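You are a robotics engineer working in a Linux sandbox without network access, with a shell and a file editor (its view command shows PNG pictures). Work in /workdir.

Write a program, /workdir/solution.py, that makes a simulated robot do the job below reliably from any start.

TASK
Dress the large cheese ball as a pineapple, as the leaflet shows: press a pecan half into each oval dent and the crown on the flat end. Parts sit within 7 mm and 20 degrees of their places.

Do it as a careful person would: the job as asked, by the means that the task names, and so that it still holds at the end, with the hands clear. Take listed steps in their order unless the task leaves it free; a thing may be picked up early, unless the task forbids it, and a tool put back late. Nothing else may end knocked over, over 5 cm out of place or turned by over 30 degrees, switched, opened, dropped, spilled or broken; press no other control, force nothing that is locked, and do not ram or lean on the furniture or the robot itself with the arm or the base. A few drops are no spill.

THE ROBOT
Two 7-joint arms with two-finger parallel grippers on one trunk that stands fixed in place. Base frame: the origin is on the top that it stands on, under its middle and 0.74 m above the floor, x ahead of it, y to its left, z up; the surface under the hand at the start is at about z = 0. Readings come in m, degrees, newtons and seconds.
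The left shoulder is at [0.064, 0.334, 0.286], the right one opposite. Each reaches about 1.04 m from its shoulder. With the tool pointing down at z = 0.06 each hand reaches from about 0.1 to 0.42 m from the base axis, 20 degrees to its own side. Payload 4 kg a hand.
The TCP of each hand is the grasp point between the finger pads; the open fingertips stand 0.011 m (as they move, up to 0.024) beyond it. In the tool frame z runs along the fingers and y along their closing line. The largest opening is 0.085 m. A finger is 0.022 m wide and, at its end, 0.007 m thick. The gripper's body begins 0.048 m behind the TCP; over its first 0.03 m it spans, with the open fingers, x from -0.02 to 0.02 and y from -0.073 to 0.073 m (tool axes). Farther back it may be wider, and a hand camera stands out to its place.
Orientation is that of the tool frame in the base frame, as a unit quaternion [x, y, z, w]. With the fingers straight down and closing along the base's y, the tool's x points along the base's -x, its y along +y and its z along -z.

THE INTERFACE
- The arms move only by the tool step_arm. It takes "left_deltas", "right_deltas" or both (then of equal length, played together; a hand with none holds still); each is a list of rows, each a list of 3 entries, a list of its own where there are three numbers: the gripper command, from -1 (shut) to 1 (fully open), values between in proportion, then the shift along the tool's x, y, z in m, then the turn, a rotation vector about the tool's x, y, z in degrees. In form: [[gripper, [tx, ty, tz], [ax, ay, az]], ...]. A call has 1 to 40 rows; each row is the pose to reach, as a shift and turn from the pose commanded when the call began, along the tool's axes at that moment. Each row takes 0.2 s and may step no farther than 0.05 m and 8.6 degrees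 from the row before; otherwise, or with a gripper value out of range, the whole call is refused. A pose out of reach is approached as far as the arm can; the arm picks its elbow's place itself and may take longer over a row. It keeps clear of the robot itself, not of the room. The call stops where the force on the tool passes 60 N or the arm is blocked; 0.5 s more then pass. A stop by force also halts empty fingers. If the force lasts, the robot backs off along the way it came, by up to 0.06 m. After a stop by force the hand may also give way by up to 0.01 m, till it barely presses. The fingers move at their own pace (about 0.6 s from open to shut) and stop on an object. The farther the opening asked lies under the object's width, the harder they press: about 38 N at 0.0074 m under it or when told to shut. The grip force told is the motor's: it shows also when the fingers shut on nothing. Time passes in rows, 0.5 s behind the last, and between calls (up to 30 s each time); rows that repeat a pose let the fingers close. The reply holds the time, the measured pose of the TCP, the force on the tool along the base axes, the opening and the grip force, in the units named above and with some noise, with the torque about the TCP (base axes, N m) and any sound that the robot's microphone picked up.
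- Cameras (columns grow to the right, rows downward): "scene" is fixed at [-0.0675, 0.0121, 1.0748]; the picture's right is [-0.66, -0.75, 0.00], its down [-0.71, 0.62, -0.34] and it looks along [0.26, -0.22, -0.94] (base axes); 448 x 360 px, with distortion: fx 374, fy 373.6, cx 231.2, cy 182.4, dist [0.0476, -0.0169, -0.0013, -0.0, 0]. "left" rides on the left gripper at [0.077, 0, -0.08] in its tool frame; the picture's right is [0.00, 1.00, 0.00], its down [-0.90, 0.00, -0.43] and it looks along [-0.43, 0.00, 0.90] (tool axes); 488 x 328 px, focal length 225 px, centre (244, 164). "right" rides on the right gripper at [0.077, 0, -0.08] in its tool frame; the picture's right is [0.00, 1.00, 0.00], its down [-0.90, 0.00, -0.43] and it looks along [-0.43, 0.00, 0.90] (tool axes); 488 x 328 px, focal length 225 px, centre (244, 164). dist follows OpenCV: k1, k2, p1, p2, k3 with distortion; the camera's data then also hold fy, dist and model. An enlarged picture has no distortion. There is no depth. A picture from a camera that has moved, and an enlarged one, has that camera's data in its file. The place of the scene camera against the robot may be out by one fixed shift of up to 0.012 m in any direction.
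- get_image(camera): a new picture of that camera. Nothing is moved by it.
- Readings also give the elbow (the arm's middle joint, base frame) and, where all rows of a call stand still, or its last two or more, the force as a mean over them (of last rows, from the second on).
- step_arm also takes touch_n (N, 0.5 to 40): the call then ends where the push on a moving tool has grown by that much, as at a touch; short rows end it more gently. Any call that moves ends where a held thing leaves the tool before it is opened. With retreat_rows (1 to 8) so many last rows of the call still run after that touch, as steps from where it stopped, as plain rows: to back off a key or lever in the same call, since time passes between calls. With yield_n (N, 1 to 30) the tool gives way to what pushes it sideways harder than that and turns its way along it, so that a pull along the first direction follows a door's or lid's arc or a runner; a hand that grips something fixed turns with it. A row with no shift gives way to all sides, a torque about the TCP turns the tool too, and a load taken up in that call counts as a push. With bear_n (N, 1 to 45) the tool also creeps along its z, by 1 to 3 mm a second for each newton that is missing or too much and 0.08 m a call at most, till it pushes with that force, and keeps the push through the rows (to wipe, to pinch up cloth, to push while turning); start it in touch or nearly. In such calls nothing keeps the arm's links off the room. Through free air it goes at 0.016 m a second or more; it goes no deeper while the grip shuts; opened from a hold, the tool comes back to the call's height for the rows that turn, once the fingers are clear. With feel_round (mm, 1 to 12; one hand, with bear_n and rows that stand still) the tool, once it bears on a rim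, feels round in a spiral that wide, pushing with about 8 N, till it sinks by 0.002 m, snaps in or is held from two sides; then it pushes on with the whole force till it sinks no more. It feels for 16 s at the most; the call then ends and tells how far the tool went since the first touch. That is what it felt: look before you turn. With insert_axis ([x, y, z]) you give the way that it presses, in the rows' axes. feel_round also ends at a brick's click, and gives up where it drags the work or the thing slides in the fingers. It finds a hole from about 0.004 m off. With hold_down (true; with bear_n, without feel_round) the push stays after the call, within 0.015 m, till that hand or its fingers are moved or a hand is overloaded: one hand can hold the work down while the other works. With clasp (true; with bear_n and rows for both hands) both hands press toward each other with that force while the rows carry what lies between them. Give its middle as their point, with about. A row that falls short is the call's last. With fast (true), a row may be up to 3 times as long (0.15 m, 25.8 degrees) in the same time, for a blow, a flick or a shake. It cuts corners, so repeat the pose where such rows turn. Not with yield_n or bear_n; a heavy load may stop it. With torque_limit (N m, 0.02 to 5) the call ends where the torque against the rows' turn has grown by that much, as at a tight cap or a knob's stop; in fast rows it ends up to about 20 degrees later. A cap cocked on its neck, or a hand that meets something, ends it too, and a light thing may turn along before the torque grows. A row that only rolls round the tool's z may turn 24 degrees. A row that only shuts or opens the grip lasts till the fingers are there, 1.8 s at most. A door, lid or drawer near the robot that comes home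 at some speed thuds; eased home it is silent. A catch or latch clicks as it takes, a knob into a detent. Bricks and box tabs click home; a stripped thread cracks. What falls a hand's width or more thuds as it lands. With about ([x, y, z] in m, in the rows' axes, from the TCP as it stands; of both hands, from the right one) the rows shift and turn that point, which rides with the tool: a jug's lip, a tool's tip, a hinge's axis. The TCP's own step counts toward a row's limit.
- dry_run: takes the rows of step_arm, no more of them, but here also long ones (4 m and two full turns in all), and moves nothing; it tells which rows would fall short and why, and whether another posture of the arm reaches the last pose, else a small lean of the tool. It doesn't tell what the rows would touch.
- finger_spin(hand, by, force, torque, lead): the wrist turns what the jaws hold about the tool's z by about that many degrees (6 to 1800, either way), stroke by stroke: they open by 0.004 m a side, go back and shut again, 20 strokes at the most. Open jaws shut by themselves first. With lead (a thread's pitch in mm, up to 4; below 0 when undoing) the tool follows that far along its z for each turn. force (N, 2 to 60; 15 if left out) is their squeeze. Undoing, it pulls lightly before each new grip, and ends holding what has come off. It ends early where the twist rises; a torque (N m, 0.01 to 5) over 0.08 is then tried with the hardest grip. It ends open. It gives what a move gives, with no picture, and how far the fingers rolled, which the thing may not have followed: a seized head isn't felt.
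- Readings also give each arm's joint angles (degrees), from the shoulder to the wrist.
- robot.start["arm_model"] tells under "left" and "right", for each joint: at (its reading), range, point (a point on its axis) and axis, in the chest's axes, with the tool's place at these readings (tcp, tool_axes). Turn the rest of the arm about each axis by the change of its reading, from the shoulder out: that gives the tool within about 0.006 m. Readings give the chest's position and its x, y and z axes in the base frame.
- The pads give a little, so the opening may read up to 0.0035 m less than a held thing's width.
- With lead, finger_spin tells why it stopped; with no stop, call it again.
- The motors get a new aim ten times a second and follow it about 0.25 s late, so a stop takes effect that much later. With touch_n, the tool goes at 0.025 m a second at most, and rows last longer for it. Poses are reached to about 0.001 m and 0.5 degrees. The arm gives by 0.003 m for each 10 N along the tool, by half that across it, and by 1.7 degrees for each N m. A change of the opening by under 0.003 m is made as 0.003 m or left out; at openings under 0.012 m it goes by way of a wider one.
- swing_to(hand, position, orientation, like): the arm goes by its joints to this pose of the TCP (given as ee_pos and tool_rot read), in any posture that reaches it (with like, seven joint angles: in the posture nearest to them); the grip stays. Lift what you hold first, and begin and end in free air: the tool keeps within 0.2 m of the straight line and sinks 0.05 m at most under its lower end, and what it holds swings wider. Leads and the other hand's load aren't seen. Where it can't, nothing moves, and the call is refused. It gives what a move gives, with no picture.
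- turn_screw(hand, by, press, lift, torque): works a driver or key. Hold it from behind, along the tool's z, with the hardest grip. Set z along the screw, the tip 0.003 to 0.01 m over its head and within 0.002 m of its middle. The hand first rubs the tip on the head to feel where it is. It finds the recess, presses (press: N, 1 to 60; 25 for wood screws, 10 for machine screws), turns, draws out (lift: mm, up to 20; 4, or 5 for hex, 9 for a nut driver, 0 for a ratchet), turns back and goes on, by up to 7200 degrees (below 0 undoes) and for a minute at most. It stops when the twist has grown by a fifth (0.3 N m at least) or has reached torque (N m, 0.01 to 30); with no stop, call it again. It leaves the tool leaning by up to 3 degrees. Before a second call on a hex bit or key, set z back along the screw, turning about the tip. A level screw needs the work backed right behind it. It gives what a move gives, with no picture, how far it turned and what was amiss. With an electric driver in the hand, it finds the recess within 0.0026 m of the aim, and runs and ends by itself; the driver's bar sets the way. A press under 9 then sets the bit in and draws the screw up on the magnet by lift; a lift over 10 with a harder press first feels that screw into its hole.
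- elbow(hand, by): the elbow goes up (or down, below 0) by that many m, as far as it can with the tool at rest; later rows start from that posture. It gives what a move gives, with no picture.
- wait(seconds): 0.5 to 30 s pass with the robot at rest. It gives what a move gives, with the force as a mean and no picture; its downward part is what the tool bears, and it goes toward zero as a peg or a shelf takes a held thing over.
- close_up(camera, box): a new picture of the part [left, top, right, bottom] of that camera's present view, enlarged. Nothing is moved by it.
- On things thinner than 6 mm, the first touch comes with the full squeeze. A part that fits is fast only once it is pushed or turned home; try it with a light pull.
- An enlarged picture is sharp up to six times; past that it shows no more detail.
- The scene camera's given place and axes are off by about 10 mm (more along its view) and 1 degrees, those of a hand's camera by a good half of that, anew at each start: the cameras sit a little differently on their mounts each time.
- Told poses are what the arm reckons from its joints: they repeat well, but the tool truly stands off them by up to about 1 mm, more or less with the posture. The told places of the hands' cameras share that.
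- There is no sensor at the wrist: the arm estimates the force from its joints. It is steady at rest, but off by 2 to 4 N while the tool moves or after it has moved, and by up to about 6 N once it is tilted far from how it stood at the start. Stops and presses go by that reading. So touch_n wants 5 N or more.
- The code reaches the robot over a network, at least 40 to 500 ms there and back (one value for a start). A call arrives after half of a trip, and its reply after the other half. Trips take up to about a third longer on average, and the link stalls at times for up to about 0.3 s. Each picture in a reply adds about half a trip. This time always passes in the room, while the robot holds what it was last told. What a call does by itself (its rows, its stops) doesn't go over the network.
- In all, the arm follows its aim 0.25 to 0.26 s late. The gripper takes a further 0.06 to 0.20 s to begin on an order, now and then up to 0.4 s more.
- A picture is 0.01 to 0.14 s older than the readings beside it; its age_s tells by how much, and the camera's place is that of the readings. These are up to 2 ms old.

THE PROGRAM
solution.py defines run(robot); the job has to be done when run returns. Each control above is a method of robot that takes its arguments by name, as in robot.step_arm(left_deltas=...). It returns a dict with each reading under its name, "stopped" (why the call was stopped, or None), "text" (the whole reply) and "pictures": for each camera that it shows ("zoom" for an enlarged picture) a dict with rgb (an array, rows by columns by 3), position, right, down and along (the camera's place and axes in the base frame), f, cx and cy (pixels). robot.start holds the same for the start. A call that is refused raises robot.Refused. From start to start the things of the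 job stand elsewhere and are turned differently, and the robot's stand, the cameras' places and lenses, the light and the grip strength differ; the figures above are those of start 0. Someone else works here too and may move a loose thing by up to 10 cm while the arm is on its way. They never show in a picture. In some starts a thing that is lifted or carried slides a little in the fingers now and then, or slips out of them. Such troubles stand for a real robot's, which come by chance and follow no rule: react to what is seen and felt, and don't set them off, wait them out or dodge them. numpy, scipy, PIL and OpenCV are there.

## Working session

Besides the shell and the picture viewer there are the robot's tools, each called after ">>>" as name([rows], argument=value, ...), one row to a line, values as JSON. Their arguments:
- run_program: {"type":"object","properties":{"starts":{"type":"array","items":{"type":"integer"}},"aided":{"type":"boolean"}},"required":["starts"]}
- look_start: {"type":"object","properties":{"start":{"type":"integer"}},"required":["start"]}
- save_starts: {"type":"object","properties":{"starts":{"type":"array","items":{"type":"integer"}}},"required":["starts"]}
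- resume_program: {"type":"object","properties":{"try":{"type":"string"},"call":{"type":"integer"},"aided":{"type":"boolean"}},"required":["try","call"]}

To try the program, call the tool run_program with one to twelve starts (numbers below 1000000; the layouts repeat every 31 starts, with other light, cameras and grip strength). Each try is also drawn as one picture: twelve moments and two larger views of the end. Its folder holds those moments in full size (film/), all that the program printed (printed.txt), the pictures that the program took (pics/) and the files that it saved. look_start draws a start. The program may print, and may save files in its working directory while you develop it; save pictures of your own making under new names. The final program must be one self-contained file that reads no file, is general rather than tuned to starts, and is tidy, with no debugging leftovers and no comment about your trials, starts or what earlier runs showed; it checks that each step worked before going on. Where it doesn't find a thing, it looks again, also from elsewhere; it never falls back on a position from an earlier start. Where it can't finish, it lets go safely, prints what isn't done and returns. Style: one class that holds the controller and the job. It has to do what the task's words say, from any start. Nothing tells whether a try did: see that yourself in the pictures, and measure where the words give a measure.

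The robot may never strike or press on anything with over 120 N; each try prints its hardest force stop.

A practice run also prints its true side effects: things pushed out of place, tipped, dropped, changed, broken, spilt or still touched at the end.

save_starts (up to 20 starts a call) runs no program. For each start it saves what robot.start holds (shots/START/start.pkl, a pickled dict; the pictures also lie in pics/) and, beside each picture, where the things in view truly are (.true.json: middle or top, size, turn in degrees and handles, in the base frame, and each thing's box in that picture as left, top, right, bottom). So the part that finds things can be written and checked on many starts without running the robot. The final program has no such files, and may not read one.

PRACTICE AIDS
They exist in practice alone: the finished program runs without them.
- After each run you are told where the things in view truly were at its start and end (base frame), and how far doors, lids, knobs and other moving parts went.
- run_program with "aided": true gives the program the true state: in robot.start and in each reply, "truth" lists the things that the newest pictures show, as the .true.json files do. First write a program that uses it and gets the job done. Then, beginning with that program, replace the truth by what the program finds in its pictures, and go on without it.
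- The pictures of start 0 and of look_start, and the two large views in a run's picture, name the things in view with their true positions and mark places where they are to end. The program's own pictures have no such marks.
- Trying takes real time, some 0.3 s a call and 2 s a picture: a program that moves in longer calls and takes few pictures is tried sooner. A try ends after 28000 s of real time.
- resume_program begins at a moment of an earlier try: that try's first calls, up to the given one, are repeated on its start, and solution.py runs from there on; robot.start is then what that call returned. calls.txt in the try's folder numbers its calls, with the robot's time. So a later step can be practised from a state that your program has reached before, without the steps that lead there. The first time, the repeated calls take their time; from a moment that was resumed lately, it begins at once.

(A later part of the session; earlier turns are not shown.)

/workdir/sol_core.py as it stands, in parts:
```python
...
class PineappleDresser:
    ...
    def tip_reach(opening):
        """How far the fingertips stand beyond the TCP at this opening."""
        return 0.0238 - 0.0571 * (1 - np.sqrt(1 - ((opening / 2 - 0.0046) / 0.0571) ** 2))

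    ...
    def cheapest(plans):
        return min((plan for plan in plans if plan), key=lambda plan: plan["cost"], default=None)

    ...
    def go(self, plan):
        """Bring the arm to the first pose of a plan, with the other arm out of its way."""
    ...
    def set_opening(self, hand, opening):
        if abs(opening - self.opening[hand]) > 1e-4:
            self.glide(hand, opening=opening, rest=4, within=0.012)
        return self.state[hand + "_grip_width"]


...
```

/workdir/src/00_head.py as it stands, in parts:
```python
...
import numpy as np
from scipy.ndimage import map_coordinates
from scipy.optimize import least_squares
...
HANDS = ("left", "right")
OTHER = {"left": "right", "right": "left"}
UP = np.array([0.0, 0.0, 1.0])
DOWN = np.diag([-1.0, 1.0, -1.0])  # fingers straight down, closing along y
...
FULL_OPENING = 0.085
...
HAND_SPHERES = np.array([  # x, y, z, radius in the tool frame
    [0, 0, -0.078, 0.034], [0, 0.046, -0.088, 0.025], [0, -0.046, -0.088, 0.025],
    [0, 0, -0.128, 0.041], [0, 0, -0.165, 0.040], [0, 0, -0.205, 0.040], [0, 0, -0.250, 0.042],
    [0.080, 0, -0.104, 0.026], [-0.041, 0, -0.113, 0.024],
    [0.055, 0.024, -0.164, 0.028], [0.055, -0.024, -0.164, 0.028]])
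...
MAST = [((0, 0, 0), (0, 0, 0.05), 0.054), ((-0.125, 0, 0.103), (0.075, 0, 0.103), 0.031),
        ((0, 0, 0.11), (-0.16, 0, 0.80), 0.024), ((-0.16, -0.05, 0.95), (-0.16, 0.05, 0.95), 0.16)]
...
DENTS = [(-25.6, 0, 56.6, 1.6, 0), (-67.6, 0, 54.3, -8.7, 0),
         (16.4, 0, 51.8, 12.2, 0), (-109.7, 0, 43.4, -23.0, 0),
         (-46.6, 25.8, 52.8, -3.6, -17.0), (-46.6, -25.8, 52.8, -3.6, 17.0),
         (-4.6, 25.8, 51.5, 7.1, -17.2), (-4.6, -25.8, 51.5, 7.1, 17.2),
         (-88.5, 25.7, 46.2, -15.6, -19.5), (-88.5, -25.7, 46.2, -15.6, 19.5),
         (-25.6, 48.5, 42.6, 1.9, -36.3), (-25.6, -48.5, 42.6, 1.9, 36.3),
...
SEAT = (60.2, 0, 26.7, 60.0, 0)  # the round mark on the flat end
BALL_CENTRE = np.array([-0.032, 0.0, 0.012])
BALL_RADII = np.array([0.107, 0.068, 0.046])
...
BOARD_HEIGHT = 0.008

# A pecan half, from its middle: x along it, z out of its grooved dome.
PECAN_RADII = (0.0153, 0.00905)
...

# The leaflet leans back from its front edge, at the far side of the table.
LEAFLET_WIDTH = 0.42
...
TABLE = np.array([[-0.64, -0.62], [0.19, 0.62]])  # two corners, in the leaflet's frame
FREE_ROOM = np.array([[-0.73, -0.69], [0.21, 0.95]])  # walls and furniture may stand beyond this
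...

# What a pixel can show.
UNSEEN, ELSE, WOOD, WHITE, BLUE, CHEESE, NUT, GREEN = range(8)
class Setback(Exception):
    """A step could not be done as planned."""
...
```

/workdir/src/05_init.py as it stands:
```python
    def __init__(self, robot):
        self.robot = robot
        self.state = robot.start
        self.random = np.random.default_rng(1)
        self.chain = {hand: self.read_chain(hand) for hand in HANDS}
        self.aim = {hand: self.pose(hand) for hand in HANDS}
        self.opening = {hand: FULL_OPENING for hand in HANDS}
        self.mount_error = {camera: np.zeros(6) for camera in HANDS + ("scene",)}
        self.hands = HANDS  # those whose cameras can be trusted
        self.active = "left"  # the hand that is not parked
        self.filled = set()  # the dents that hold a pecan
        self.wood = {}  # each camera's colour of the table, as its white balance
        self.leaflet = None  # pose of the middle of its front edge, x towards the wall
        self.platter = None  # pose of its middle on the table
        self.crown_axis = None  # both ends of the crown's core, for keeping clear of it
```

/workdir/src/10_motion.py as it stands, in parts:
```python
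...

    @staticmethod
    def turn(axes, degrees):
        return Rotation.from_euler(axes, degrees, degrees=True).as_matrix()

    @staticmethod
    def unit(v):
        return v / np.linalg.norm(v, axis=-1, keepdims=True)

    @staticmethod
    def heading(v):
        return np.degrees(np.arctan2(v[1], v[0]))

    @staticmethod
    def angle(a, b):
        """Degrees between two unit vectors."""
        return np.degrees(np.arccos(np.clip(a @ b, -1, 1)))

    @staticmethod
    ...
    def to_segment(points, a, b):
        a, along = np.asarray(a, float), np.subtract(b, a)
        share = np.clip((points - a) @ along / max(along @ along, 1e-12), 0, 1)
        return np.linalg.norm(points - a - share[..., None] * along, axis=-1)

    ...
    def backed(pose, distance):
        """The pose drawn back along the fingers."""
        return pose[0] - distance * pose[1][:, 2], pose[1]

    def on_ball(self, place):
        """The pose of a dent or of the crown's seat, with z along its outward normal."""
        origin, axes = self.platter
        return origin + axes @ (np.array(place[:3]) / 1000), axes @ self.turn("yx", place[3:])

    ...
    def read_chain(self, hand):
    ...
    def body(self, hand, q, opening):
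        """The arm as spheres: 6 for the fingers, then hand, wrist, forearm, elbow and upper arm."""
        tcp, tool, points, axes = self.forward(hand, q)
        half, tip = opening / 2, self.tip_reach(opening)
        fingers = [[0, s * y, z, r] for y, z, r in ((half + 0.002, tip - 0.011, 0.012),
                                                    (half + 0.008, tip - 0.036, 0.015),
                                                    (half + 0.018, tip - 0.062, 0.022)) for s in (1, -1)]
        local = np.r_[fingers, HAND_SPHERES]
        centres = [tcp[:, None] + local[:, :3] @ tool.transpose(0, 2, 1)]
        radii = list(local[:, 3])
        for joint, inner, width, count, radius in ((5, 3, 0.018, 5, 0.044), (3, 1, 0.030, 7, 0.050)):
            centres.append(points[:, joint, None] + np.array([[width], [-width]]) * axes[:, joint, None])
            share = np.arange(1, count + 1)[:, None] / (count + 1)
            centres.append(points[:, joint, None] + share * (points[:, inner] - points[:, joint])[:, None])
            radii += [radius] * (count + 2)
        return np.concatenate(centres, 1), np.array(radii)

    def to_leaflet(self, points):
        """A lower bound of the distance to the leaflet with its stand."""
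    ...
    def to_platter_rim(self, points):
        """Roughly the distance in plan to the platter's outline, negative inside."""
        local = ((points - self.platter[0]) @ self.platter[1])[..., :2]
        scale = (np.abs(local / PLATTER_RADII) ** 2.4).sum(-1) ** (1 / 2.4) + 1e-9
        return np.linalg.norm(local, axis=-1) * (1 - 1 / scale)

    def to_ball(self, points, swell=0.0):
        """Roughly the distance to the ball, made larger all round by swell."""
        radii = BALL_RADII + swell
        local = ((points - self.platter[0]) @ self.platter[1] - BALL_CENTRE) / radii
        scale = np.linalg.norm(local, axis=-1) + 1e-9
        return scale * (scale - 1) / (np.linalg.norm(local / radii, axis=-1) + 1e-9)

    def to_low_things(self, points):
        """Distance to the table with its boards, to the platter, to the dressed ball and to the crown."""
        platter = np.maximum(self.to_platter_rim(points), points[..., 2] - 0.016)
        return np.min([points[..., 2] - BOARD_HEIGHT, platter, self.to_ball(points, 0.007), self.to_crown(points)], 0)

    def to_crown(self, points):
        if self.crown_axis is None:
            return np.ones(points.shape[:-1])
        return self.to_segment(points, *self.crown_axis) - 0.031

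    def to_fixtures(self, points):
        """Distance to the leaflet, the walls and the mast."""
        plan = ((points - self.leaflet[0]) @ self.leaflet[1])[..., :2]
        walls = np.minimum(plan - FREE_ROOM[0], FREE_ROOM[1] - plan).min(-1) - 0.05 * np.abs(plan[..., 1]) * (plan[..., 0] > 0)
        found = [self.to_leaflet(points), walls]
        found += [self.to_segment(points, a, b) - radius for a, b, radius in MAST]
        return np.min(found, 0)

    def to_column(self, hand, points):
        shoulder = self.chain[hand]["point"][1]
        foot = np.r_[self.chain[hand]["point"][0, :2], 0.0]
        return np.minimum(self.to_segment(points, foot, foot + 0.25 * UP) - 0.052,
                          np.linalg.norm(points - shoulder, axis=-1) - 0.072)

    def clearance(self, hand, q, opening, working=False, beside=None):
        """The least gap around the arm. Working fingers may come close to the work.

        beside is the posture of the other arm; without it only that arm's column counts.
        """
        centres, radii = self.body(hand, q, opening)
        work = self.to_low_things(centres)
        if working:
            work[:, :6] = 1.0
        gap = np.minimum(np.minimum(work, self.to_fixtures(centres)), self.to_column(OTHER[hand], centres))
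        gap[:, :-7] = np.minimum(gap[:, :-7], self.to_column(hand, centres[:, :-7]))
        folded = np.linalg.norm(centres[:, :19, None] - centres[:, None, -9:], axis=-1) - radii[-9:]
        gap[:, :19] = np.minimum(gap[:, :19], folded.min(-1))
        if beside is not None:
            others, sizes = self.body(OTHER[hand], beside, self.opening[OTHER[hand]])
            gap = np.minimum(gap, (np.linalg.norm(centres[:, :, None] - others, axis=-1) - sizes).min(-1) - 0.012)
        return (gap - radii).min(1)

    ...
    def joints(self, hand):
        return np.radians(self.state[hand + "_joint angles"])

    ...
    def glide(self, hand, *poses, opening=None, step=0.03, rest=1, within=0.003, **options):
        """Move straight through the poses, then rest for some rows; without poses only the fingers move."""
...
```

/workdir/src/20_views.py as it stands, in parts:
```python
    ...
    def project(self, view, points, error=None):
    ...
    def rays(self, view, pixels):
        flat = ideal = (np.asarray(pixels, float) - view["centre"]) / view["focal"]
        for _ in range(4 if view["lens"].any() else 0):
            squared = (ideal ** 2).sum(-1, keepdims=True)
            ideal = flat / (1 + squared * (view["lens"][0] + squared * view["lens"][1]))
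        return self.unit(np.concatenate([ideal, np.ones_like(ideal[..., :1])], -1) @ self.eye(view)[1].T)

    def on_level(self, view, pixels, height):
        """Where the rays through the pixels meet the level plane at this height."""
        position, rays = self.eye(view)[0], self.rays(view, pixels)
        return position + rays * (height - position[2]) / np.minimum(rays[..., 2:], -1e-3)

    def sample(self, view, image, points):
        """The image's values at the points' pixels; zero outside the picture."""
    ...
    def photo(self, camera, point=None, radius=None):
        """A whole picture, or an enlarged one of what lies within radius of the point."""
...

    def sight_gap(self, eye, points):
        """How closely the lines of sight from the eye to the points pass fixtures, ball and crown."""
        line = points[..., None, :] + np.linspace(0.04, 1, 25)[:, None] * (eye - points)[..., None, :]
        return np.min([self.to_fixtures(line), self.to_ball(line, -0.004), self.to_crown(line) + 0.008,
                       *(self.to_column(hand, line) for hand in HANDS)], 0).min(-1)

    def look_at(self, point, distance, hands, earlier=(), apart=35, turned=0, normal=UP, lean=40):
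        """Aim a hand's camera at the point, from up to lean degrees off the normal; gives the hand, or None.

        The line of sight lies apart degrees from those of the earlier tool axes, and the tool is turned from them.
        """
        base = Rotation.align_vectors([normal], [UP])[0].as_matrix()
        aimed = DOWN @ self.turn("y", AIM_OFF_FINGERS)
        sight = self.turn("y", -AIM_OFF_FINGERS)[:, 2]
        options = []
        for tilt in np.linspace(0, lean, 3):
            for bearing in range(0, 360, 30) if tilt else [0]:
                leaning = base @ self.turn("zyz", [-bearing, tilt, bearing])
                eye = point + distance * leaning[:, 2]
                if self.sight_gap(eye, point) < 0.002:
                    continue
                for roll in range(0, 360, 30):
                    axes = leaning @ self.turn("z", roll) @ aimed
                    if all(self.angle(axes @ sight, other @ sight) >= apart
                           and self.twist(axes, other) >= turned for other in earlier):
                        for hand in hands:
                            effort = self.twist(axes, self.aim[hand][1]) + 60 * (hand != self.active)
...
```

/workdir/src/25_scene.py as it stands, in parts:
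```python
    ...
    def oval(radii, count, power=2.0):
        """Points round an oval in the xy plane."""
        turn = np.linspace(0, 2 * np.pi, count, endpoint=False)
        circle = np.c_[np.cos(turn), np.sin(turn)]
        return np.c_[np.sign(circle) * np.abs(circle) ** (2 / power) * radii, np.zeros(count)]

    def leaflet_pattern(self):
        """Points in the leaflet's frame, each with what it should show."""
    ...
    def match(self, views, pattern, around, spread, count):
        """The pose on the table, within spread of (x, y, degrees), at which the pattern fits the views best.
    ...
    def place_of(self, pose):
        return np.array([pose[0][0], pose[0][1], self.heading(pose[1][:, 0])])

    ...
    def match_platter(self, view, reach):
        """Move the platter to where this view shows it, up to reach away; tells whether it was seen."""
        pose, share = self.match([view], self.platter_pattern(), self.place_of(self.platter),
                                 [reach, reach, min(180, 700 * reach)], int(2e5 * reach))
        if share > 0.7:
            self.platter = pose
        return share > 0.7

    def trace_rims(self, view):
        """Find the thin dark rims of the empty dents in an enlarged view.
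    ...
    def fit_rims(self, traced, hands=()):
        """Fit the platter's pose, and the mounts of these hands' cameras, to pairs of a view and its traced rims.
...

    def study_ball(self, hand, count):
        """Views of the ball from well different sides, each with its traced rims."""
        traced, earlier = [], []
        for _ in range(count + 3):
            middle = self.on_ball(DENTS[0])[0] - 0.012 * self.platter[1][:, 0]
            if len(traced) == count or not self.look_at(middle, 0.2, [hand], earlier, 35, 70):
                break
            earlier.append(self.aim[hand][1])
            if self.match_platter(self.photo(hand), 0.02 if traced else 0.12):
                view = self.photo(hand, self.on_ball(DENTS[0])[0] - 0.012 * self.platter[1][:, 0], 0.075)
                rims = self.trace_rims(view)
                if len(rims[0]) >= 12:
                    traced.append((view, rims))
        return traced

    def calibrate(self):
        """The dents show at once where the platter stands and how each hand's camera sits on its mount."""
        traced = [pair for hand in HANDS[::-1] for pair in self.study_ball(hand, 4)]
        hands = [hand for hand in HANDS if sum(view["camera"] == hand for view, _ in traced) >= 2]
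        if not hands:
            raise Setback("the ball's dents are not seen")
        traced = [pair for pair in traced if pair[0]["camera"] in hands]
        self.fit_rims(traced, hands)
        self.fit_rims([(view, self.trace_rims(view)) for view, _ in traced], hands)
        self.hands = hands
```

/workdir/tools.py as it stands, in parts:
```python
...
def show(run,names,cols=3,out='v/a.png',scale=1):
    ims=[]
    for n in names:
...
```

View /workdir/v/a.png

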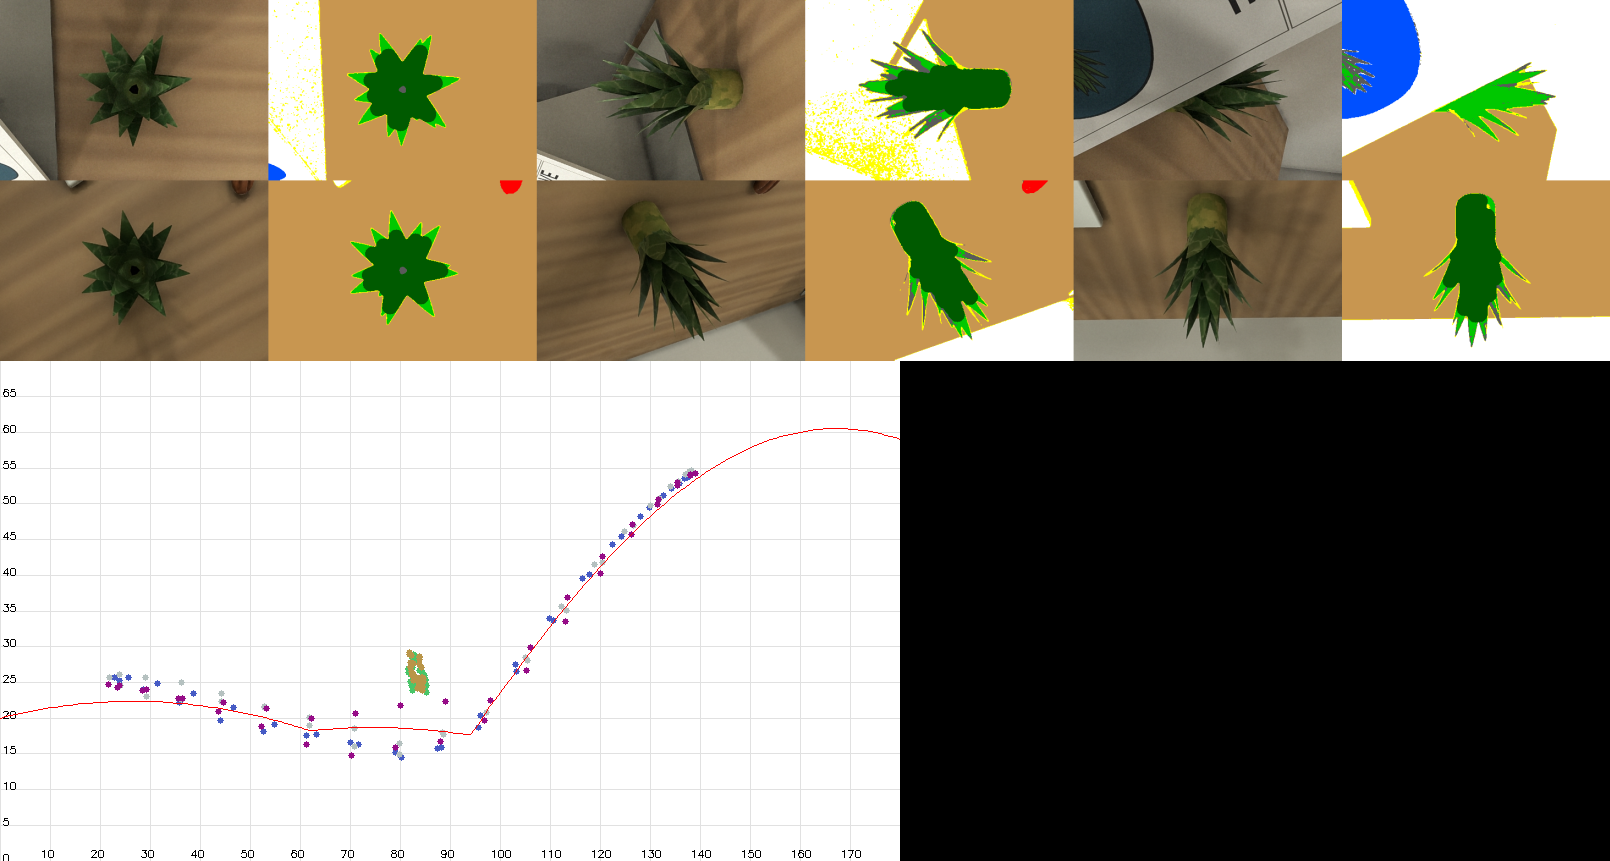

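```bash
cd /workdir; python3 - <<'E'
p='src/00_head.py'; s=open(p).read()
s=s.replace("from scipy.ndimage import map_coordinates","from scipy.ndimage import distance_transform_edt, gaussian_filter, map_coordinates")
old=s[s.index("# A pecan half, from its middle"):s.index("# The leaflet leans back")]
new='''# Solids with oval sections: both radii, then rows of height and share of the radii.
# A pecan half has x along it and z out of its grooved dome.
PECAN = ((0.0153, 0.00905),
         np.array([[-0.0045, 0.96], [-0.002, 1], [0, 1], [0.0015, 0.96], [0.003, 0.79], [0.0045, 0.5]]))
# The crown without the tips of its leaves, from the middle of the tuft by which it is held.
CROWN = ((0.019, 0.019), np.array([[-0.06, 0.72], [0, 1], [0.023, 0.53]]))
TUFT_RADIUS = 0.027
TIP_LIFT = 0.0032  # the fingertips stay this far above the base of a pecan that they hold
FLIP = np.diag([1.0, -1.0, -1.0])

'''
s=s.replace(old,new)
s=s.replace("# What a pixel can show.",'''# The map of the table.
CELL = 0.01
GRID = np.moveaxis(np.mgrid[-0.3:1.0:CELL, -1.0:1.0:CELL, 0:1], 0, -1)[:, :, 0]

# What a pixel can show.''')
open(p,'w').write(s)

open('src/05_init.py','w').write('''
    def __init__(self, robot):
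        self.robot = robot
        self.state = robot.start
        self.random = np.random.default_rng(1)
        self.chain = {hand: self.read_chain(hand) for hand in HANDS}
        self.aim = {hand: self.pose(hand) for hand in HANDS}
        self.opening = {hand: FULL_OPENING for hand in HANDS}
        self.mount_error = {camera: np.zeros(6) for camera in HANDS + ("scene",)}
        self.wood = {}  # each camera's colour of the table, as its white balance
        self.hands = HANDS  # those whose cameras can be trusted
        self.active = "left"  # the hand that is not parked
        self.held = None  # the plan by which the thing in the active hand was taken
        self.leaflet = None  # pose of the middle of its front edge, x towards the wall
        self.platter = None  # pose of its middle on the table
        self.crown = None  # pose of the crown, unless it is held or lost
        self.pecans = []  # where loose pecans were last seen
        self.tried = []  # where a thing could not be taken
        self.ground = np.full(GRID.shape[:2], UNSEEN)  # what each cell of the table showed
        self.bare = np.zeros(GRID.shape[:2])  # how far round each cell the table is bare
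        self.filled = set()  # the dents that hold a pecan
        self.crowned = False
''')

p='src/10_motion.py'; s=open(p).read()
s=s.replace('''    def on_ball(self, place):''','''    @staticmethod
    def placed(frame, pose):
        """A pose given in this frame, in the frame's own surroundings."""
        return frame[0] + frame[1] @ pose[0], frame[1] @ pose[1]

    @staticmethod
    def reach(solid, directions):
        """How far a solid reaches from its middle along each of these directions of its own frame."""
        radii, profile = solid
        wide = np.hypot(radii[0] * directions[..., 0], radii[1] * directions[..., 1])
        return (wide[..., None] * profile[:, 1] + directions[..., 2:] * profile[:, 0]).max(-1)

    def leanings(self, degrees, count=8):
        """Orientations whose z leans this far from the vertical, to all sides."""
        return [self.turn("zyz", [-side, degrees, side]) for side in np.arange(count if degrees else 1) * 360 / count]

    def on_ball(self, place):''')
s=s.replace('''"""The arm as spheres: 6 for the fingers, then hand, wrist, forearm, elbow and upper arm."""''','''"""The arm as spheres: 8 for the fingers and their load, then hand, wrist, forearm, elbow and upper arm."""''')
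s=s.replace('''        local = np.r_[fingers, HAND_SPHERES]
''','''        load = [[0, 0, tip - 0.005, 0.005]] * 2
        if self.held and self.held["hand"] == hand and self.held["solid"] is CROWN:
            load = [[0, 0, 0, 0.035], [*(-0.045 * self.held["grip"]["pose"][1][2]), 0.02]]
        local = np.r_[fingers, load, HAND_SPHERES]
''')
s=s.replace("work[:, :6] = 1.0","work[:, :8] = 1.0").replace("centres[:, :19, None]","centres[:, :21, None]").replace("gap[:, :19] = np.minimum(gap[:, :19]","gap[:, :21] = np.minimum(gap[:, :21]")
old=s[s.index("    def to_low_things("):s.index("    def to_column(")]
new='''    def to_low_things(self, points):
        """Distance to the table with what may lie on it, to the platter, to the dressed ball and to the crown."""
        cell = np.clip(((points - GRID[0, 0])[..., :2] / CELL).astype(int), 0, np.array(self.bare.shape) - 1)
        table = points[..., 2] - BOARD_HEIGHT * (self.bare[cell[..., 0], cell[..., 1]] < 0.03)
        platter = np.maximum(self.to_platter_rim(points), points[..., 2] - 0.016)
        return np.min([table, platter, self.to_ball(points, 0.007), self.to_crown(points)], 0)

    def to_crown(self, points):
        if self.crown is None:
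            return np.ones(points.shape[:-1])
        return self.to_segment(points, self.crown[0], self.backed(self.crown, 0.04)[0]) - 0.031

    def to_fixtures(self, points):
        """Distance to the leaflet, the walls and the mast."""
        plan = ((points - self.leaflet[0]) @ self.leaflet[1])[..., :2]
        askew = 0.05 * np.abs(plan[..., 1]) * (plan[..., 0] > 0)
        found = [self.to_leaflet(points), np.minimum(plan - FREE_ROOM[0], FREE_ROOM[1] - plan).min(-1) - askew]
        found += [self.to_segment(points, a, b) - radius for a, b, radius in MAST]
        return np.min(found, 0)

'''
s=s.replace(old,new)
s=s.rstrip('\n')+'''

    def feel_to(self, hand, pose):
        """Move slowly to the pose; tells whether the hand got there without meeting anything."""
        try:
            self.glide(hand, pose, touch_n=10)
        except Setback:
            return False
        return True

    def press(self, hand, pose, normal, heights, force):
        """Step down through these heights over the pose till the push has grown by force; tells whether it has."""
        pushes = []
        for height in heights:
            self.glide(hand, (pose[0] + height * normal, pose[1]), rest=3, within=0.012)
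            pushes.append(normal @ self.state[hand + "_contact_force"])
            if pushes[-1] - pushes[0] > force:
                return True
        return False

    def withdraw(self, hand, pose):
        """Back away from the work, also where that move is stopped once."""
        try:
            self.glide(hand, pose, within=0.012)
        except Setback:
            self.glide(hand, pose, within=0.012)
'''
open(p,'w').write(s)

p='src/20_views.py'; s=open(p).read()
old=s[s.index("    def sight_gap("):s.index("    def look_at(")]
new='''    def sight_gap(self, eye, points):
        """How closely the lines of sight from the eye to the points pass fixtures, ball and crown."""
        line = points[..., None, :] + np.linspace(0.04, 1, 25)[:, None] * (eye - points)[..., None, :]
        crown = self.to_crown(line) + np.where(self.to_crown(points) < -0.01, 1, 0.008)[..., None]
        return np.min([self.to_fixtures(line), self.to_ball(line, -0.004), crown,
                       *(self.to_column(hand, line) for hand in HANDS)], 0).min(-1)

    def in_sight(self, view, points):
        """Which of the points a hand's present view shows from near enough, with nothing before them."""
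        eye, other = self.eye(view)[0], OTHER[view["camera"]]
        centres, radii = self.body(other, self.joints(other), self.opening[other])
        passing = np.linalg.norm(np.cross(self.unit(points - eye)[:, None], centres[0] - eye), axis=-1)
        return ((self.sample(view, view["kinds"], points) > ELSE) & (np.linalg.norm(points - eye, axis=1) < 0.55)
                & (passing > radii).all(1) & (self.sight_gap(eye, points) > 0))

'''
s=s.replace(old,new)
s=s.replace('''            for bearing in range(0, 360, 30) if tilt else [0]:
                leaning = base @ self.turn("zyz", [-bearing, tilt, bearing])
''','''            for leaning in base @ np.array(self.leanings(tilt, 12)):
''')
s=s.replace('''        base = Rotation.align_vectors([normal], [UP])[0].as_matrix()
''','''        base = self.upright(normal)
''')
open(p,'w').write(s)
p='src/10_motion.py'; s=open(p).read()
s=s.replace('''    def leanings(self''','''    @staticmethod
    def upright(axis):
        """An orientation with its z along this axis."""
        return Rotation.align_vectors([axis], [UP])[0].as_matrix()

    def leanings(self''')
open(p,'w').write(s)

p='src/25_scene.py'; s=open(p).read()
old=s[s.index("    def study_ball("):]
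new='''    def study_ball(self, hand, count):
        """Enlarged views of the ball from well different sides, each with its traced rims; and the whole views."""
        traced, whole, earlier = [], [], []
        for _ in range(count + 3):
            if len(traced) == count or not self.look_at(self.on_ball(BALL_TOP)[0], 0.2, [hand], earlier, 35, 70):
                break
            earlier.append(self.aim[hand][1])
            whole.append(self.photo(hand))
            if self.match_platter(whole[-1], 0.02 if traced else 0.12):
                self.take_note(whole[-1])
                view = self.photo(hand, self.on_ball(BALL_TOP)[0], 0.075)
                rims = self.trace_rims(view)
                if len(rims[0]) >= 12:
                    traced.append((view, rims))
        return traced, whole

    def calibrate(self):
        """The dents show at once where the platter stands and how each hand's camera sits on its mount."""
        traced, whole = (right + left for right, left in zip(self.study_ball("right", 4), self.study_ball("left", 4)))
        hands = [hand for hand in HANDS if sum(view["camera"] == hand for view, _ in traced) >= 2]
        if not hands:
            raise Setback("the ball's dents are not seen")
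        traced = [pair for pair in traced if pair[0]["camera"] in hands]
        self.fit_rims(traced, hands)
        self.fit_rims([(view, self.trace_rims(view)) for view, _ in traced], hands)
        self.hands = hands
        leaflet, share = self.match(whole, self.leaflet_pattern(), self.place_of(self.leaflet), [0.03, 0.03, 4], 4000)
        if share > 0.7:
            self.leaflet = leaflet

    def check_platter(self, hand):
        """Make sure that the platter stands where it stood, or else find it anew."""
        before = self.platter
        if self.match_platter(self.photo(hand), 0.015):
            ends = [np.array([self.placed(pose, (np.array([x, 0, 0]), DOWN))[0] for x in (-0.11, 0.06)])
                    for pose in (before, self.platter)]
            if np.linalg.norm(ends[0] - ends[1], axis=1).max() < 0.006:
                self.platter = before
                return
        traced = self.study_ball(hand, 3)[0]
        if traced:
            self.fit_rims(traced)
        raise Setback("the platter was not where it had been")
'''
s=s.replace(old,new)
open(p,'w').write(s)
p='src/00_head.py'; s=open(p).read()
s=s.replace("BALL_CENTRE =","BALL_TOP = (-37, 0, 56.6, 0, 0)\nBALL_CENTRE =")
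open(p,'w').write(s)
E
cat > src/28_table.py <<'E'

    # ------------------------------------------------------------------ keeping track of the table

    def on_table(self, points, margin=0.0):
        plan = ((points - self.leaflet[0]) @ self.leaflet[1])[..., :2]
        return ((plan > TABLE[0] + margin) & (plan < TABLE[1] - margin)).all(-1)

    def spot(self, view, kind, height, least, most):
        """Where the patches of this kind and size (in square mm) lie, about this high over the table or the ball."""
        eye, axes = self.eye(view)
        _, _, stats, middles = cv2.connectedComponentsWithStats((view["kinds"] == kind).astype(np.uint8))
        found = []
        for pixels, middle in zip(stats[1:, cv2.CC_STAT_AREA], middles[1:]):
            if pixels < 12:
                continue
            line = np.linspace(eye, self.on_level(view, middle, height), 200)
            point = line[np.argmax(np.r_[self.to_ball(line[:-1], 0.004) < 0, True])]
            depth = (point - eye) @ axes[:, 2]
            area = 1e6 * pixels * depth ** 3 / np.linalg.norm(point - eye) / view["focal"].prod()
            if (least < area < most and self.on_table(point, -0.08)
                    and self.to_leaflet(line).min() > 0 and self.to_leaflet(point) > height / 3):
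                found.append(point)
        return found

    def note_crown(self, view):
        for point in self.spot(view, GREEN, 0.045, 900, 6000):
            if self.crown is None or self.to_crown(point) > 0:
                self.crown = np.r_[point[:2], 0.06], np.eye(3)

    def take_note(self, view):
        """Bring the map, the loose pecans and the crown up to date from a whole view by an empty hand."""
        if self.held:
            return
        if not self.crowned:
            self.note_crown(view)
        eye = self.eye(view)[0]
        seen = self.on_table(GRID, -0.08) & (self.sample(view, view["kinds"], GRID) > ELSE)
        seen[seen] = self.in_sight(view, GRID[seen])
        self.ground[seen] = self.sample(view, view["kinds"], GRID[seen])
        self.bare = CELL * distance_transform_edt(self.ground == WOOD)
        seated = [self.backed(self.on_ball(DENTS[index]), -0.005)[0] for index in self.filled]
        found = [point for point in self.spot(view, NUT, 0.008, 130, 1500)
                 if np.linalg.norm(point - eye) < 0.6 and (point[2] > 0.034 or self.to_ball(point) > 0.007)
                 and all(np.linalg.norm(np.cross(self.unit(point - eye), pecan - eye)) > 0.012 for pecan in seated)]
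        self.pecans = found + [old for old in self.pecans if not self.in_sight(view, old[None])[0]
                               and all(np.linalg.norm(old - new) > 0.025 for new in found)]

    def look_further(self, distance=0.36):
        """Look at the largest part of the table that is not yet seen; tells whether there was one."""
        unseen = (self.ground == UNSEEN) & self.on_table(GRID, -0.02) & (self.to_ball(GRID + 0.012 * UP) > 0.01)
        unseen &= np.min([self.to_fixtures(GRID), *(self.to_column(hand, GRID) for hand in HANDS)], 0) > 0.01
        if not unseen.any():
            return False
        likely = unseen * np.exp(-np.linalg.norm(GRID - self.platter[0], axis=-1) / 0.2)
        point = GRID[np.unravel_index((gaussian_filter(likely, 6) * unseen).argmax(), unseen.shape)]
        hand = self.look_at(point, distance, self.hands)
        if hand:
            self.take_note(self.photo(hand))
        self.ground[(self.ground == UNSEEN) & (np.linalg.norm(GRID - point, axis=-1) < 0.07)] = ELSE
        return True

    def forget_table(self):
        self.ground[:] = UNSEEN

    def tries_at(self, point):
        return sum(np.linalg.norm(point - place) < 0.018 for place in self.tried)

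    def bare_spots(self, room):
        """Places well inside the table with this much bare wood all round, the nearest to the platter first."""
        spots = GRID[::4, ::4][self.bare[::4, ::4] >= room]
        spots = spots[self.on_table(spots, 0.14) & (self.to_fixtures(spots) > room + 0.02)]
        return sorted(spots, key=lambda spot: np.linalg.norm(spot - self.platter[0]) + 0.2 * self.tries_at(spot))
E
cat > src/30_pecans.py <<'E'

    # ------------------------------------------------------------------ measuring pecans and the crown

    def scale(self, view, point):
        """Pixels for each mm at this point."""
        return view["focal"][0] / max((point - self.eye(view)[0]) @ view["axes"][:, 2], 0.05) / 1000

    @staticmethod
    def smoothed(mask, gaps, spikes):
        """The mask with gaps and spikes of up to these radii (in pixels) taken off."""
        for operation, radius in ((cv2.MORPH_CLOSE, gaps), (cv2.MORPH_OPEN, spikes)):
            disc = cv2.getStructuringElement(cv2.MORPH_ELLIPSE, (2 * int(radius) + 1,) * 2)
            mask = cv2.morphologyEx(mask.astype(np.uint8), operation, disc)
        return mask

    @staticmethod
    def outlines(mask):
        return [outline[:, 0] for outline in cv2.findContours(mask, cv2.RETR_EXTERNAL, cv2.CHAIN_APPROX_NONE)[0]]

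    def nut_mask(self, view, per_mm):
        """The nut-coloured patches, those of touching pecans cut apart at their waist."""
        mask = self.smoothed(view["kinds"] == NUT, 0.8 * per_mm, 0.8 * per_mm)
        for outline in self.outlines(mask):
            hull = cv2.convexHull(outline)
            if cv2.contourArea(hull) > 600 * per_mm ** 2:
                depth = np.array([cv2.pointPolygonTest(hull, point, True) for point in outline.astype(float)])
                first = depth.argmax()
                steps = np.abs(np.arange(len(outline)) - first)
                far = np.minimum(steps, len(outline) - steps) > 40 * per_mm
                if far.any() and depth[first] > 2 * per_mm:
                    second = np.where(far, np.linalg.norm(outline - outline[first], axis=1), np.inf).argmin()
                    cv2.line(mask, outline[first].tolist(), outline[second].tolist(), 0, 2)
        return mask

    def sight(self, view, solid, near, within):
        """What an enlarged view tells of the pecan or the crown nearest to a point, or None.

        Gives the eye, the ray to its middle, the planes through the eye that touch its outline, and how grooved it is.
        """
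        per_mm, size = self.scale(view, near), np.array(view["kinds"].shape[::-1])
        if solid is PECAN:
            mask, least, most = self.nut_mask(view, per_mm), 130, 750
        else:
            mask, least, most = self.smoothed(view["kinds"] == GREEN, per_mm, 5 * per_mm), 900, 4500
        outlines = [outline for outline in self.outlines(mask) if least < cv2.contourArea(outline) / per_mm ** 2 < most
                    and outline.min() > 0 and (outline < size - 1).all()]
        offsets = [np.linalg.norm(outline.mean(0) - self.project(view, near)) / per_mm / 1000 for outline in outlines]
        if not outlines or min(offsets) > within:
            return None
        hull = cv2.convexHull(outlines[np.argmin(offsets)])[:, 0]
        outward = self.oval(1, 36)[:, :2]
        along = outward[:, ::-1] * [-1, 1]
        touch = outward * ((hull @ outward.T).max(0) + 0.3)[:, None] + along * (along @ hull.mean(0))[:, None]
        planes = self.unit(np.cross(self.rays(view, touch + 20 * along), self.rays(view, touch - 20 * along)))
        inner = cv2.fillConvexPoly(np.zeros(size[::-1], np.uint8), hull, 1)
        inner = cv2.erode(inner, np.ones((int(5 * per_mm),) * 2))
        light = view["light"]
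        ridges = cv2.GaussianBlur(light, (0, 0), 0.5 * per_mm) - cv2.GaussianBlur(light, (0, 0), 1.2 * per_mm)
        moments = cv2.moments(hull)
        return {"eye": self.eye(view)[0], "planes": planes, "grooves": ridges[inner > 0].std(),
                "ray": self.rays(view, np.array([moments["m10"], moments["m01"]]) / moments["m00"])}

    def fit_solid(self, solid, sightings, first, floor=None, flat=False):
        """The pose near the first at which the solid touches the planes of all sightings, and the misfit in mm.

        With a floor (a pose) the solid rests on its xy plane, and with flat it does so without leaning.
        """
        planes = np.concatenate([sighting["planes"] for sighting in sightings])
        eyes = np.repeat([sighting["eye"] for sighting in sightings], len(planes) // len(sightings), 0)

        def moved(x):
            return first[0] + x[:3] / 1000, first[1] @ Rotation.from_rotvec(x[3:] / 10).as_matrix()

        def misfit(x):
            position, axes = moved(x)
            gaps = ((position - eyes) * planes).sum(1) + self.reach(solid, planes @ axes)
            if floor is not None:
                normal = floor[1][:, 2]
                sunk = (position - floor[0]) @ normal - self.reach(solid, -normal @ axes)
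                gaps = np.r_[gaps, [sunk] * 20, np.repeat(0.03 * flat * (normal @ axes)[:2], 20)]
            return np.r_[1000 * gaps, 0.02 * x]

        result = least_squares(misfit, np.zeros(6), loss="soft_l1", f_scale=0.5 if solid is PECAN else 2, max_nfev=30)
        return moved(result.x), np.sqrt(np.mean(result.fun[:len(planes)] ** 2))

    def crossing(self, sightings):
        """The point nearest to all rays."""
        across = [np.eye(3) - np.outer(sighting["ray"], sighting["ray"]) for sighting in sightings]
        return np.linalg.solve(sum(across), sum(part @ sighting["eye"] for part, sighting in zip(across, sightings)))

    def floor_under(self, point):
        """The pose of the table, board, platter or ball that a thing whose lowest point is here lies on."""
        if self.to_ball(point) < 0.006 and point[2] > 0.025:
            dents = [self.on_ball(dent) for dent in DENTS]
            dent = min(dents, key=lambda dent: np.linalg.norm(dent[0] - point))
            return dent if np.linalg.norm(dent[0] - point) < 0.012 else None
        levels = [level for level in (0, BOARD_HEIGHT) if abs(point[2] - level) <= BOARD_HEIGHT / 2]
        return (levels[0] * UP, np.eye(3)) if levels else None

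    def fit_thing(self, solid, sightings, first=None):
        """The pose of a pecan or the crown from two or more sightings, whether it rests flat, and the misfit."""
        if first:
            firsts = [first]
        elif solid is PECAN:
            firsts = [(self.crossing(sightings), leaning @ self.turn("z", yaw) @ side) for side in (np.eye(3), FLIP)
                      for yaw in (0, 60, 120) for leaning in self.leanings(0) + self.leanings(45, 4)]
        else:
            firsts = [(self.crossing(sightings) + 0.015 * leaning[:, 2], leaning)
                      for leaning in self.leanings(0) + self.leanings(78)]

        def doubt(fit):
            facing = np.array([-sighting["ray"] @ fit[0][1][:, 2] for sighting in sightings])
            grooved = np.array([sighting["grooves"] > 0.045 for sighting in sightings])
            return fit[1] + 0.3 * (solid is PECAN) * np.where(grooved, facing < 0, facing > 0.5).sum()

        pose, misfit = min((self.fit_solid(solid, sightings, first) for first in firsts), key=doubt)
        floor = self.floor_under(pose[0] - self.reach(solid, -UP @ pose[1]) * UP)
        flat = floor is not None and abs(pose[1][:, 2] @ floor[1][:, 2]) > np.cos(np.radians(12))
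        if floor is not None and (flat or solid is PECAN):
            pose, misfit = self.fit_solid(solid, sightings, pose, floor, flat)
        return {"solid": solid, "pose": pose, "flat": flat, "misfit": misfit, "sightings": sightings}

    def inspect(self, solid, near):
        """Look at the pecan or the crown near this point from several sides; gives its fit with the views."""
        distance, radius, lean, good = (0.19, 0.036, 40, 0.45) if solid is PECAN else (0.24, 0.075, 56, 5.5)
        sightings, views, earlier, thing = [], [], [], None
        for _ in range(5):
            hand = self.look_at(near, distance, self.hands, earlier, lean=lean)
            if not hand:
                break
            earlier.append(self.aim[hand][1])
            if not sightings:
                views.append(self.photo(hand))
                self.take_note(views[-1])
                places = self.pecans if solid is PECAN else [self.crown[0]]
                near = min(places, key=lambda place: np.linalg.norm(place - near), default=near + UP)
                if np.linalg.norm(near - self.eye(views[-1])[0]) > distance + 0.03 or not self.sample(
                        views[-1], views[-1]["kinds"], near[None]).any():
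                    raise Setback("it is not where it was seen")
            views.append(self.photo(hand, near, radius))
            sighting = self.sight(views[-1], solid, near, (0.4 if sightings else 0.6) * radius)
            if not sighting:
                continue
            sightings.append(sighting)
            near = sighting["eye"] + sighting["ray"] * (near[2] - sighting["eye"][2]) / sighting["ray"][2]
            if len(sightings) > 1:
                thing = self.fit_thing(solid, sightings)
                near = thing["pose"][0]
                if thing["misfit"] < good and thing["flat"] or len(sightings) == 3:
                    break
        if thing is None or thing["misfit"] > 2 * good:
            raise Setback("its shape is not seen clearly")
        return dict(thing, views=views)

    def seated_at(self, view, index):
        """The pose of the pecan that this view shows in a dent, dome up and well in place, or None."""
        dent = self.on_ball(DENTS[index])
        place = self.backed(dent, -0.0045)
        sighting = self.sight(view, PECAN, place[0], 0.012)
        if not sighting or sighting["grooves"] < 0.04:
            return None
        pose, misfit = self.fit_solid(PECAN, [sighting], place, dent, True)
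        well = np.linalg.norm(pose[0] - place[0]) < 0.0045 and abs(pose[1][:, 0] @ place[1][:, 0]) > 0.975
        return pose if well and misfit < 0.9 else None
E
```

```text
(no output)
```

```bash
cd /workdir; python3 - <<'E'
p='src/30_pecans.py'; s=open(p).read()
old=s[s.index("                places = self.pecans if solid"):s.index("            views.append(self.photo(hand, near, radius))")]
new='''                places = self.pecans if solid is PECAN else [self.crown[0]]
                nearest = min(places, key=lambda place: np.linalg.norm(place - near), default=UP)
                if np.linalg.norm(nearest - near) > 0.04:
                    raise Setback("it is not where it was seen")
                near = nearest
'''
open(p,'w').write(s.replace(old,new))
E
cat > src/40_handling.py <<'E'

    # ------------------------------------------------------------------ taking and putting down

    def pecan_grip(self, yaw, pitch, slide=0.0, gap=0.006):
        """A grip in the frame of a lying pecan: fingers turned by yaw from across it, leaning by pitch along them."""
        width = 2 * self.reach(PECAN, self.turn("z", yaw)[:, 1])
        axes = self.turn("y", pitch) @ DOWN
        lower = 1 if pitch >= 0 else -1
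        corner = np.array([lower * np.interp(abs(pitch), (0, 15, 30, 45, 65), (11, 3.5, 1, 0, -2.5)) / 1000 + slide,
                           0, TIP_LIFT - 0.0045 - 0.0008 * (pitch != 0)])
        tcp = corner + lower * 0.011 * axes[:, 0] - self.tip_reach(width) * axes[:, 2]
        plain = yaw % 180 == 0 and pitch == 0 and abs(slide) < 0.005
        cost = (np.interp(abs((yaw + 90) % 180 - 90), (0, 20, 40, 90), (0, 1, 3, 1.5)) + abs(pitch) / 15
                + 250 * abs(slide) + 300 * (0.006 - gap) + 3 * (not plain))
        return {"pose": self.placed((np.zeros(3), self.turn("z", yaw)), (tcp, axes)), "width": width, "gap": gap,
                "plain": plain, "cost": cost}

    def pecan_grips(self):
        leans = [(0, slide) for slide in (0, 0.0045, -0.0045, 0.009, -0.009)]
        leans += [(pitch, 0) for pitch in (15, -15, 30, -30, 45, -45)]
        return [self.pecan_grip(yaw + side, pitch, slide, gap) for yaw in (0, 20, -20, 40, -40, 90)
                for side in (0, 180) for pitch, slide in leans for gap in (0.006, 0.003)]

    def plain_grips(self):
        return [self.pecan_grip(yaw, 0) for yaw in (0, 180)]

    def flipping_grips(self):
        return [self.pecan_grip(yaw, pitch) for yaw in (0, 180) for pitch in (65,)]

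    def crown_grips(self, pose):
        """Grips on the crown's tuft, the fingers leaning off its axis and closing about level."""
        grips = []
        for slant, cost in ((30, 0), (45, 0), (60, 0.6), (15, 0.6), (0, 1.2), (75, 1.2), (90, 1.2), (102, 2)):
            for side in range(0, 360, 15):
                for roll in (0, 180):
                    axes = self.turn("zyz", [roll, slant, side]) @ DOWN
                    world = pose[1] @ axes
                    if abs(world[2, 1]) < 0.2 and world[2, 2] < -0.45 and (side % 30 == 0 or pose[1][2, 2] < 0.9):
                        grips.append({"pose": (np.zeros(3), axes), "width": 2 * TUFT_RADIUS, "gap": 0.012,
                                      "slant": slant, "roll": roll, "plain": True, "cost": cost})
        return grips

    def fingers_fit(self, tool, grip, thing):
        """Whether the views show that all the room which the fingers need round the thing is empty."""
        half, margin = grip["width"] / 2 + grip["gap"], min(0.4 * grip["gap"], 0.003)
        inner = half - 0.001 if thing["solid"] is PECAN else half + 0.004
        local = np.stack(np.meshgrid(np.linspace(-1, 1, 7) * (0.011 + margin),
                                     np.outer([1, -1], np.linspace(inner, half + 0.007 + margin, 4)),
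                                     self.tip_reach(grip["width"]) - np.array([0, 0.005, 0.012, 0.025])), -1)
        points = tool[0] + local.reshape(-1, 3) @ tool[1].T
        height, rim = points[:, 2], self.to_platter_rim(points)
        on_ball = self.to_ball(thing["pose"][0]) < 0.009 and thing["pose"][0][2] > 0.03
        if (self.to_ball(points).min() < (-0.004 if on_ball else 0.002) or self.to_crown(points).min() < -0.002
                or (height < np.interp(rim, (-0.022, -0.012, 0.002, 0.003), (0.009, 0.015, 0.015, 0.0013))).any()):
            return False
        empty = height > thing["pose"][0][2] + 0.018
        for view in thing["views"]:
            kinds = self.sample(view, view["kinds"], points)
            empty |= (kinds == WOOD) | (height > BOARD_HEIGHT + 0.0013) & ~np.isin(kinds, (UNSEEN, NUT))
        return empty.all()

    def way_to(self, tool):
        """From hovering over a grip down into it."""
        return [(self.backed(tool, 0.035)[0] + 0.03 * UP, tool[1]), self.backed(tool, 0.02), tool]

    def taking_plan(self, thing, grips, hands, onward=lambda plan: 0):
        """The best plan to take the thing by one of the grips; onward gives the cost of what follows, or None."""
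        plans = []
        for grip in sorted(grips, key=lambda grip: grip["cost"]):
            if plans and grip["cost"] > plans[0]["grip"]["cost"] + 1.4:
                break
            tool = self.placed(thing["pose"], grip["pose"])
            if "views" in thing and not self.fingers_fit(tool, grip, thing):
                continue
            for hand in hands:
                plan = self.plan(hand, self.way_to(tool), grip["width"] + 2 * grip["gap"])
                later = plan and onward(dict(plan, grip=grip))
                if later is not None:
                    cost = plan["cost"] + 2 * grip["cost"] + later + 1.5 * (hand != self.active)
                    plans.append(dict(plan, grip=grip, solid=thing["solid"], cost=cost))
        return self.cheapest(plans)

    def is_holding(self):
        hand = self.active
        return self.state[hand + "_grip_width"] > self.opening[hand] + 0.003

    def take(self, plan, thing):
        """Hover, make sure that the thing still lies there, close the fingers on it and lift it."""
        hand, grip, solid = plan["hand"], plan["grip"], plan["solid"]
        self.set_opening(hand, grip["width"] + 2 * grip["gap"])
        self.go(plan)
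        place, radius, moved = thing["pose"][0], *((0.028, 0.0025) if solid is PECAN else (0.07, 0.008))
        sighting = self.sight(self.photo(hand, place, radius), solid, place, 0.5 * radius)
        if sighting is None or np.linalg.norm(np.cross(sighting["ray"], place - sighting["eye"])) > 2 * moved:
            self.take_note(self.photo(hand))
            raise Setback("it has been moved")
        hover, above, tool = plan["poses"]
        self.glide(hand, above)
        if not self.feel_to(hand, tool):
            raise Setback("the fingers met something")
        self.set_opening(hand, grip["width"] - 0.009)
        if not self.is_holding() and solid is PECAN:
            self.set_opening(hand, 0.009)
        if not self.is_holding():
            raise Setback("the fingers closed on nothing")
        self.held = dict(plan, rest=self.placed((-place * [1, 1, 0] - thing["base"] * UP, np.eye(3)), tool))
        if solid is PECAN:
            self.pecans = [pecan for pecan in self.pecans if np.linalg.norm(pecan - place) > 0.012]
        else:
            self.crown = None
        self.glide(hand, above, hover, within=0.006)
        if not self.is_holding():
            raise Setback("it slipped out of the fingers")

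    def put_down(self, usable=lambda spot: True):
        """Lay the held thing on a bare spot, one that is usable if there is any."""
        hand, grip, solid = self.held["hand"], self.held["grip"], self.held["solid"]
        opening = grip["width"] + 0.008
        plans = []
        for room, wanted in ((0.07, usable), (0.045, usable), (0.03, lambda spot: True)):
            for place in self.bare_spots(room + 0.02 * (solid is CROWN))[:40]:
                spots = [(place, self.turn("z", yaw)) for yaw in range(0, 360, 45)]
                options = [(self.plan(hand, self.way_to(self.placed(spot, self.held["rest"])), opening), spot)
                           for spot in spots]
                plans = [dict(plan, spot=spot) for plan, spot in options if plan and plan["gap"] > 0.006 and wanted(spot)]
                if plans:
                    break
            if plans:
                break
        else:
            raise Setback("there is no bare spot within reach")
        plan = self.cheapest(plans)
        hover, above, tool = plan["poses"]
        self.go(plan)
        self.glide(hand, above)
        self.feel_to(hand, tool)
        self.set_opening(hand, opening)
        self.held = None
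        self.withdraw(hand, above)
        self.withdraw(hand, hover)
        if solid is PECAN:
            self.pecans.append(plan["spot"][0] + 0.006 * UP)
        else:
            self.crown = plan["spot"][0] + 0.06 * UP, np.eye(3)
        self.take_note(self.photo(hand))
E
```

```text
(no output)
```

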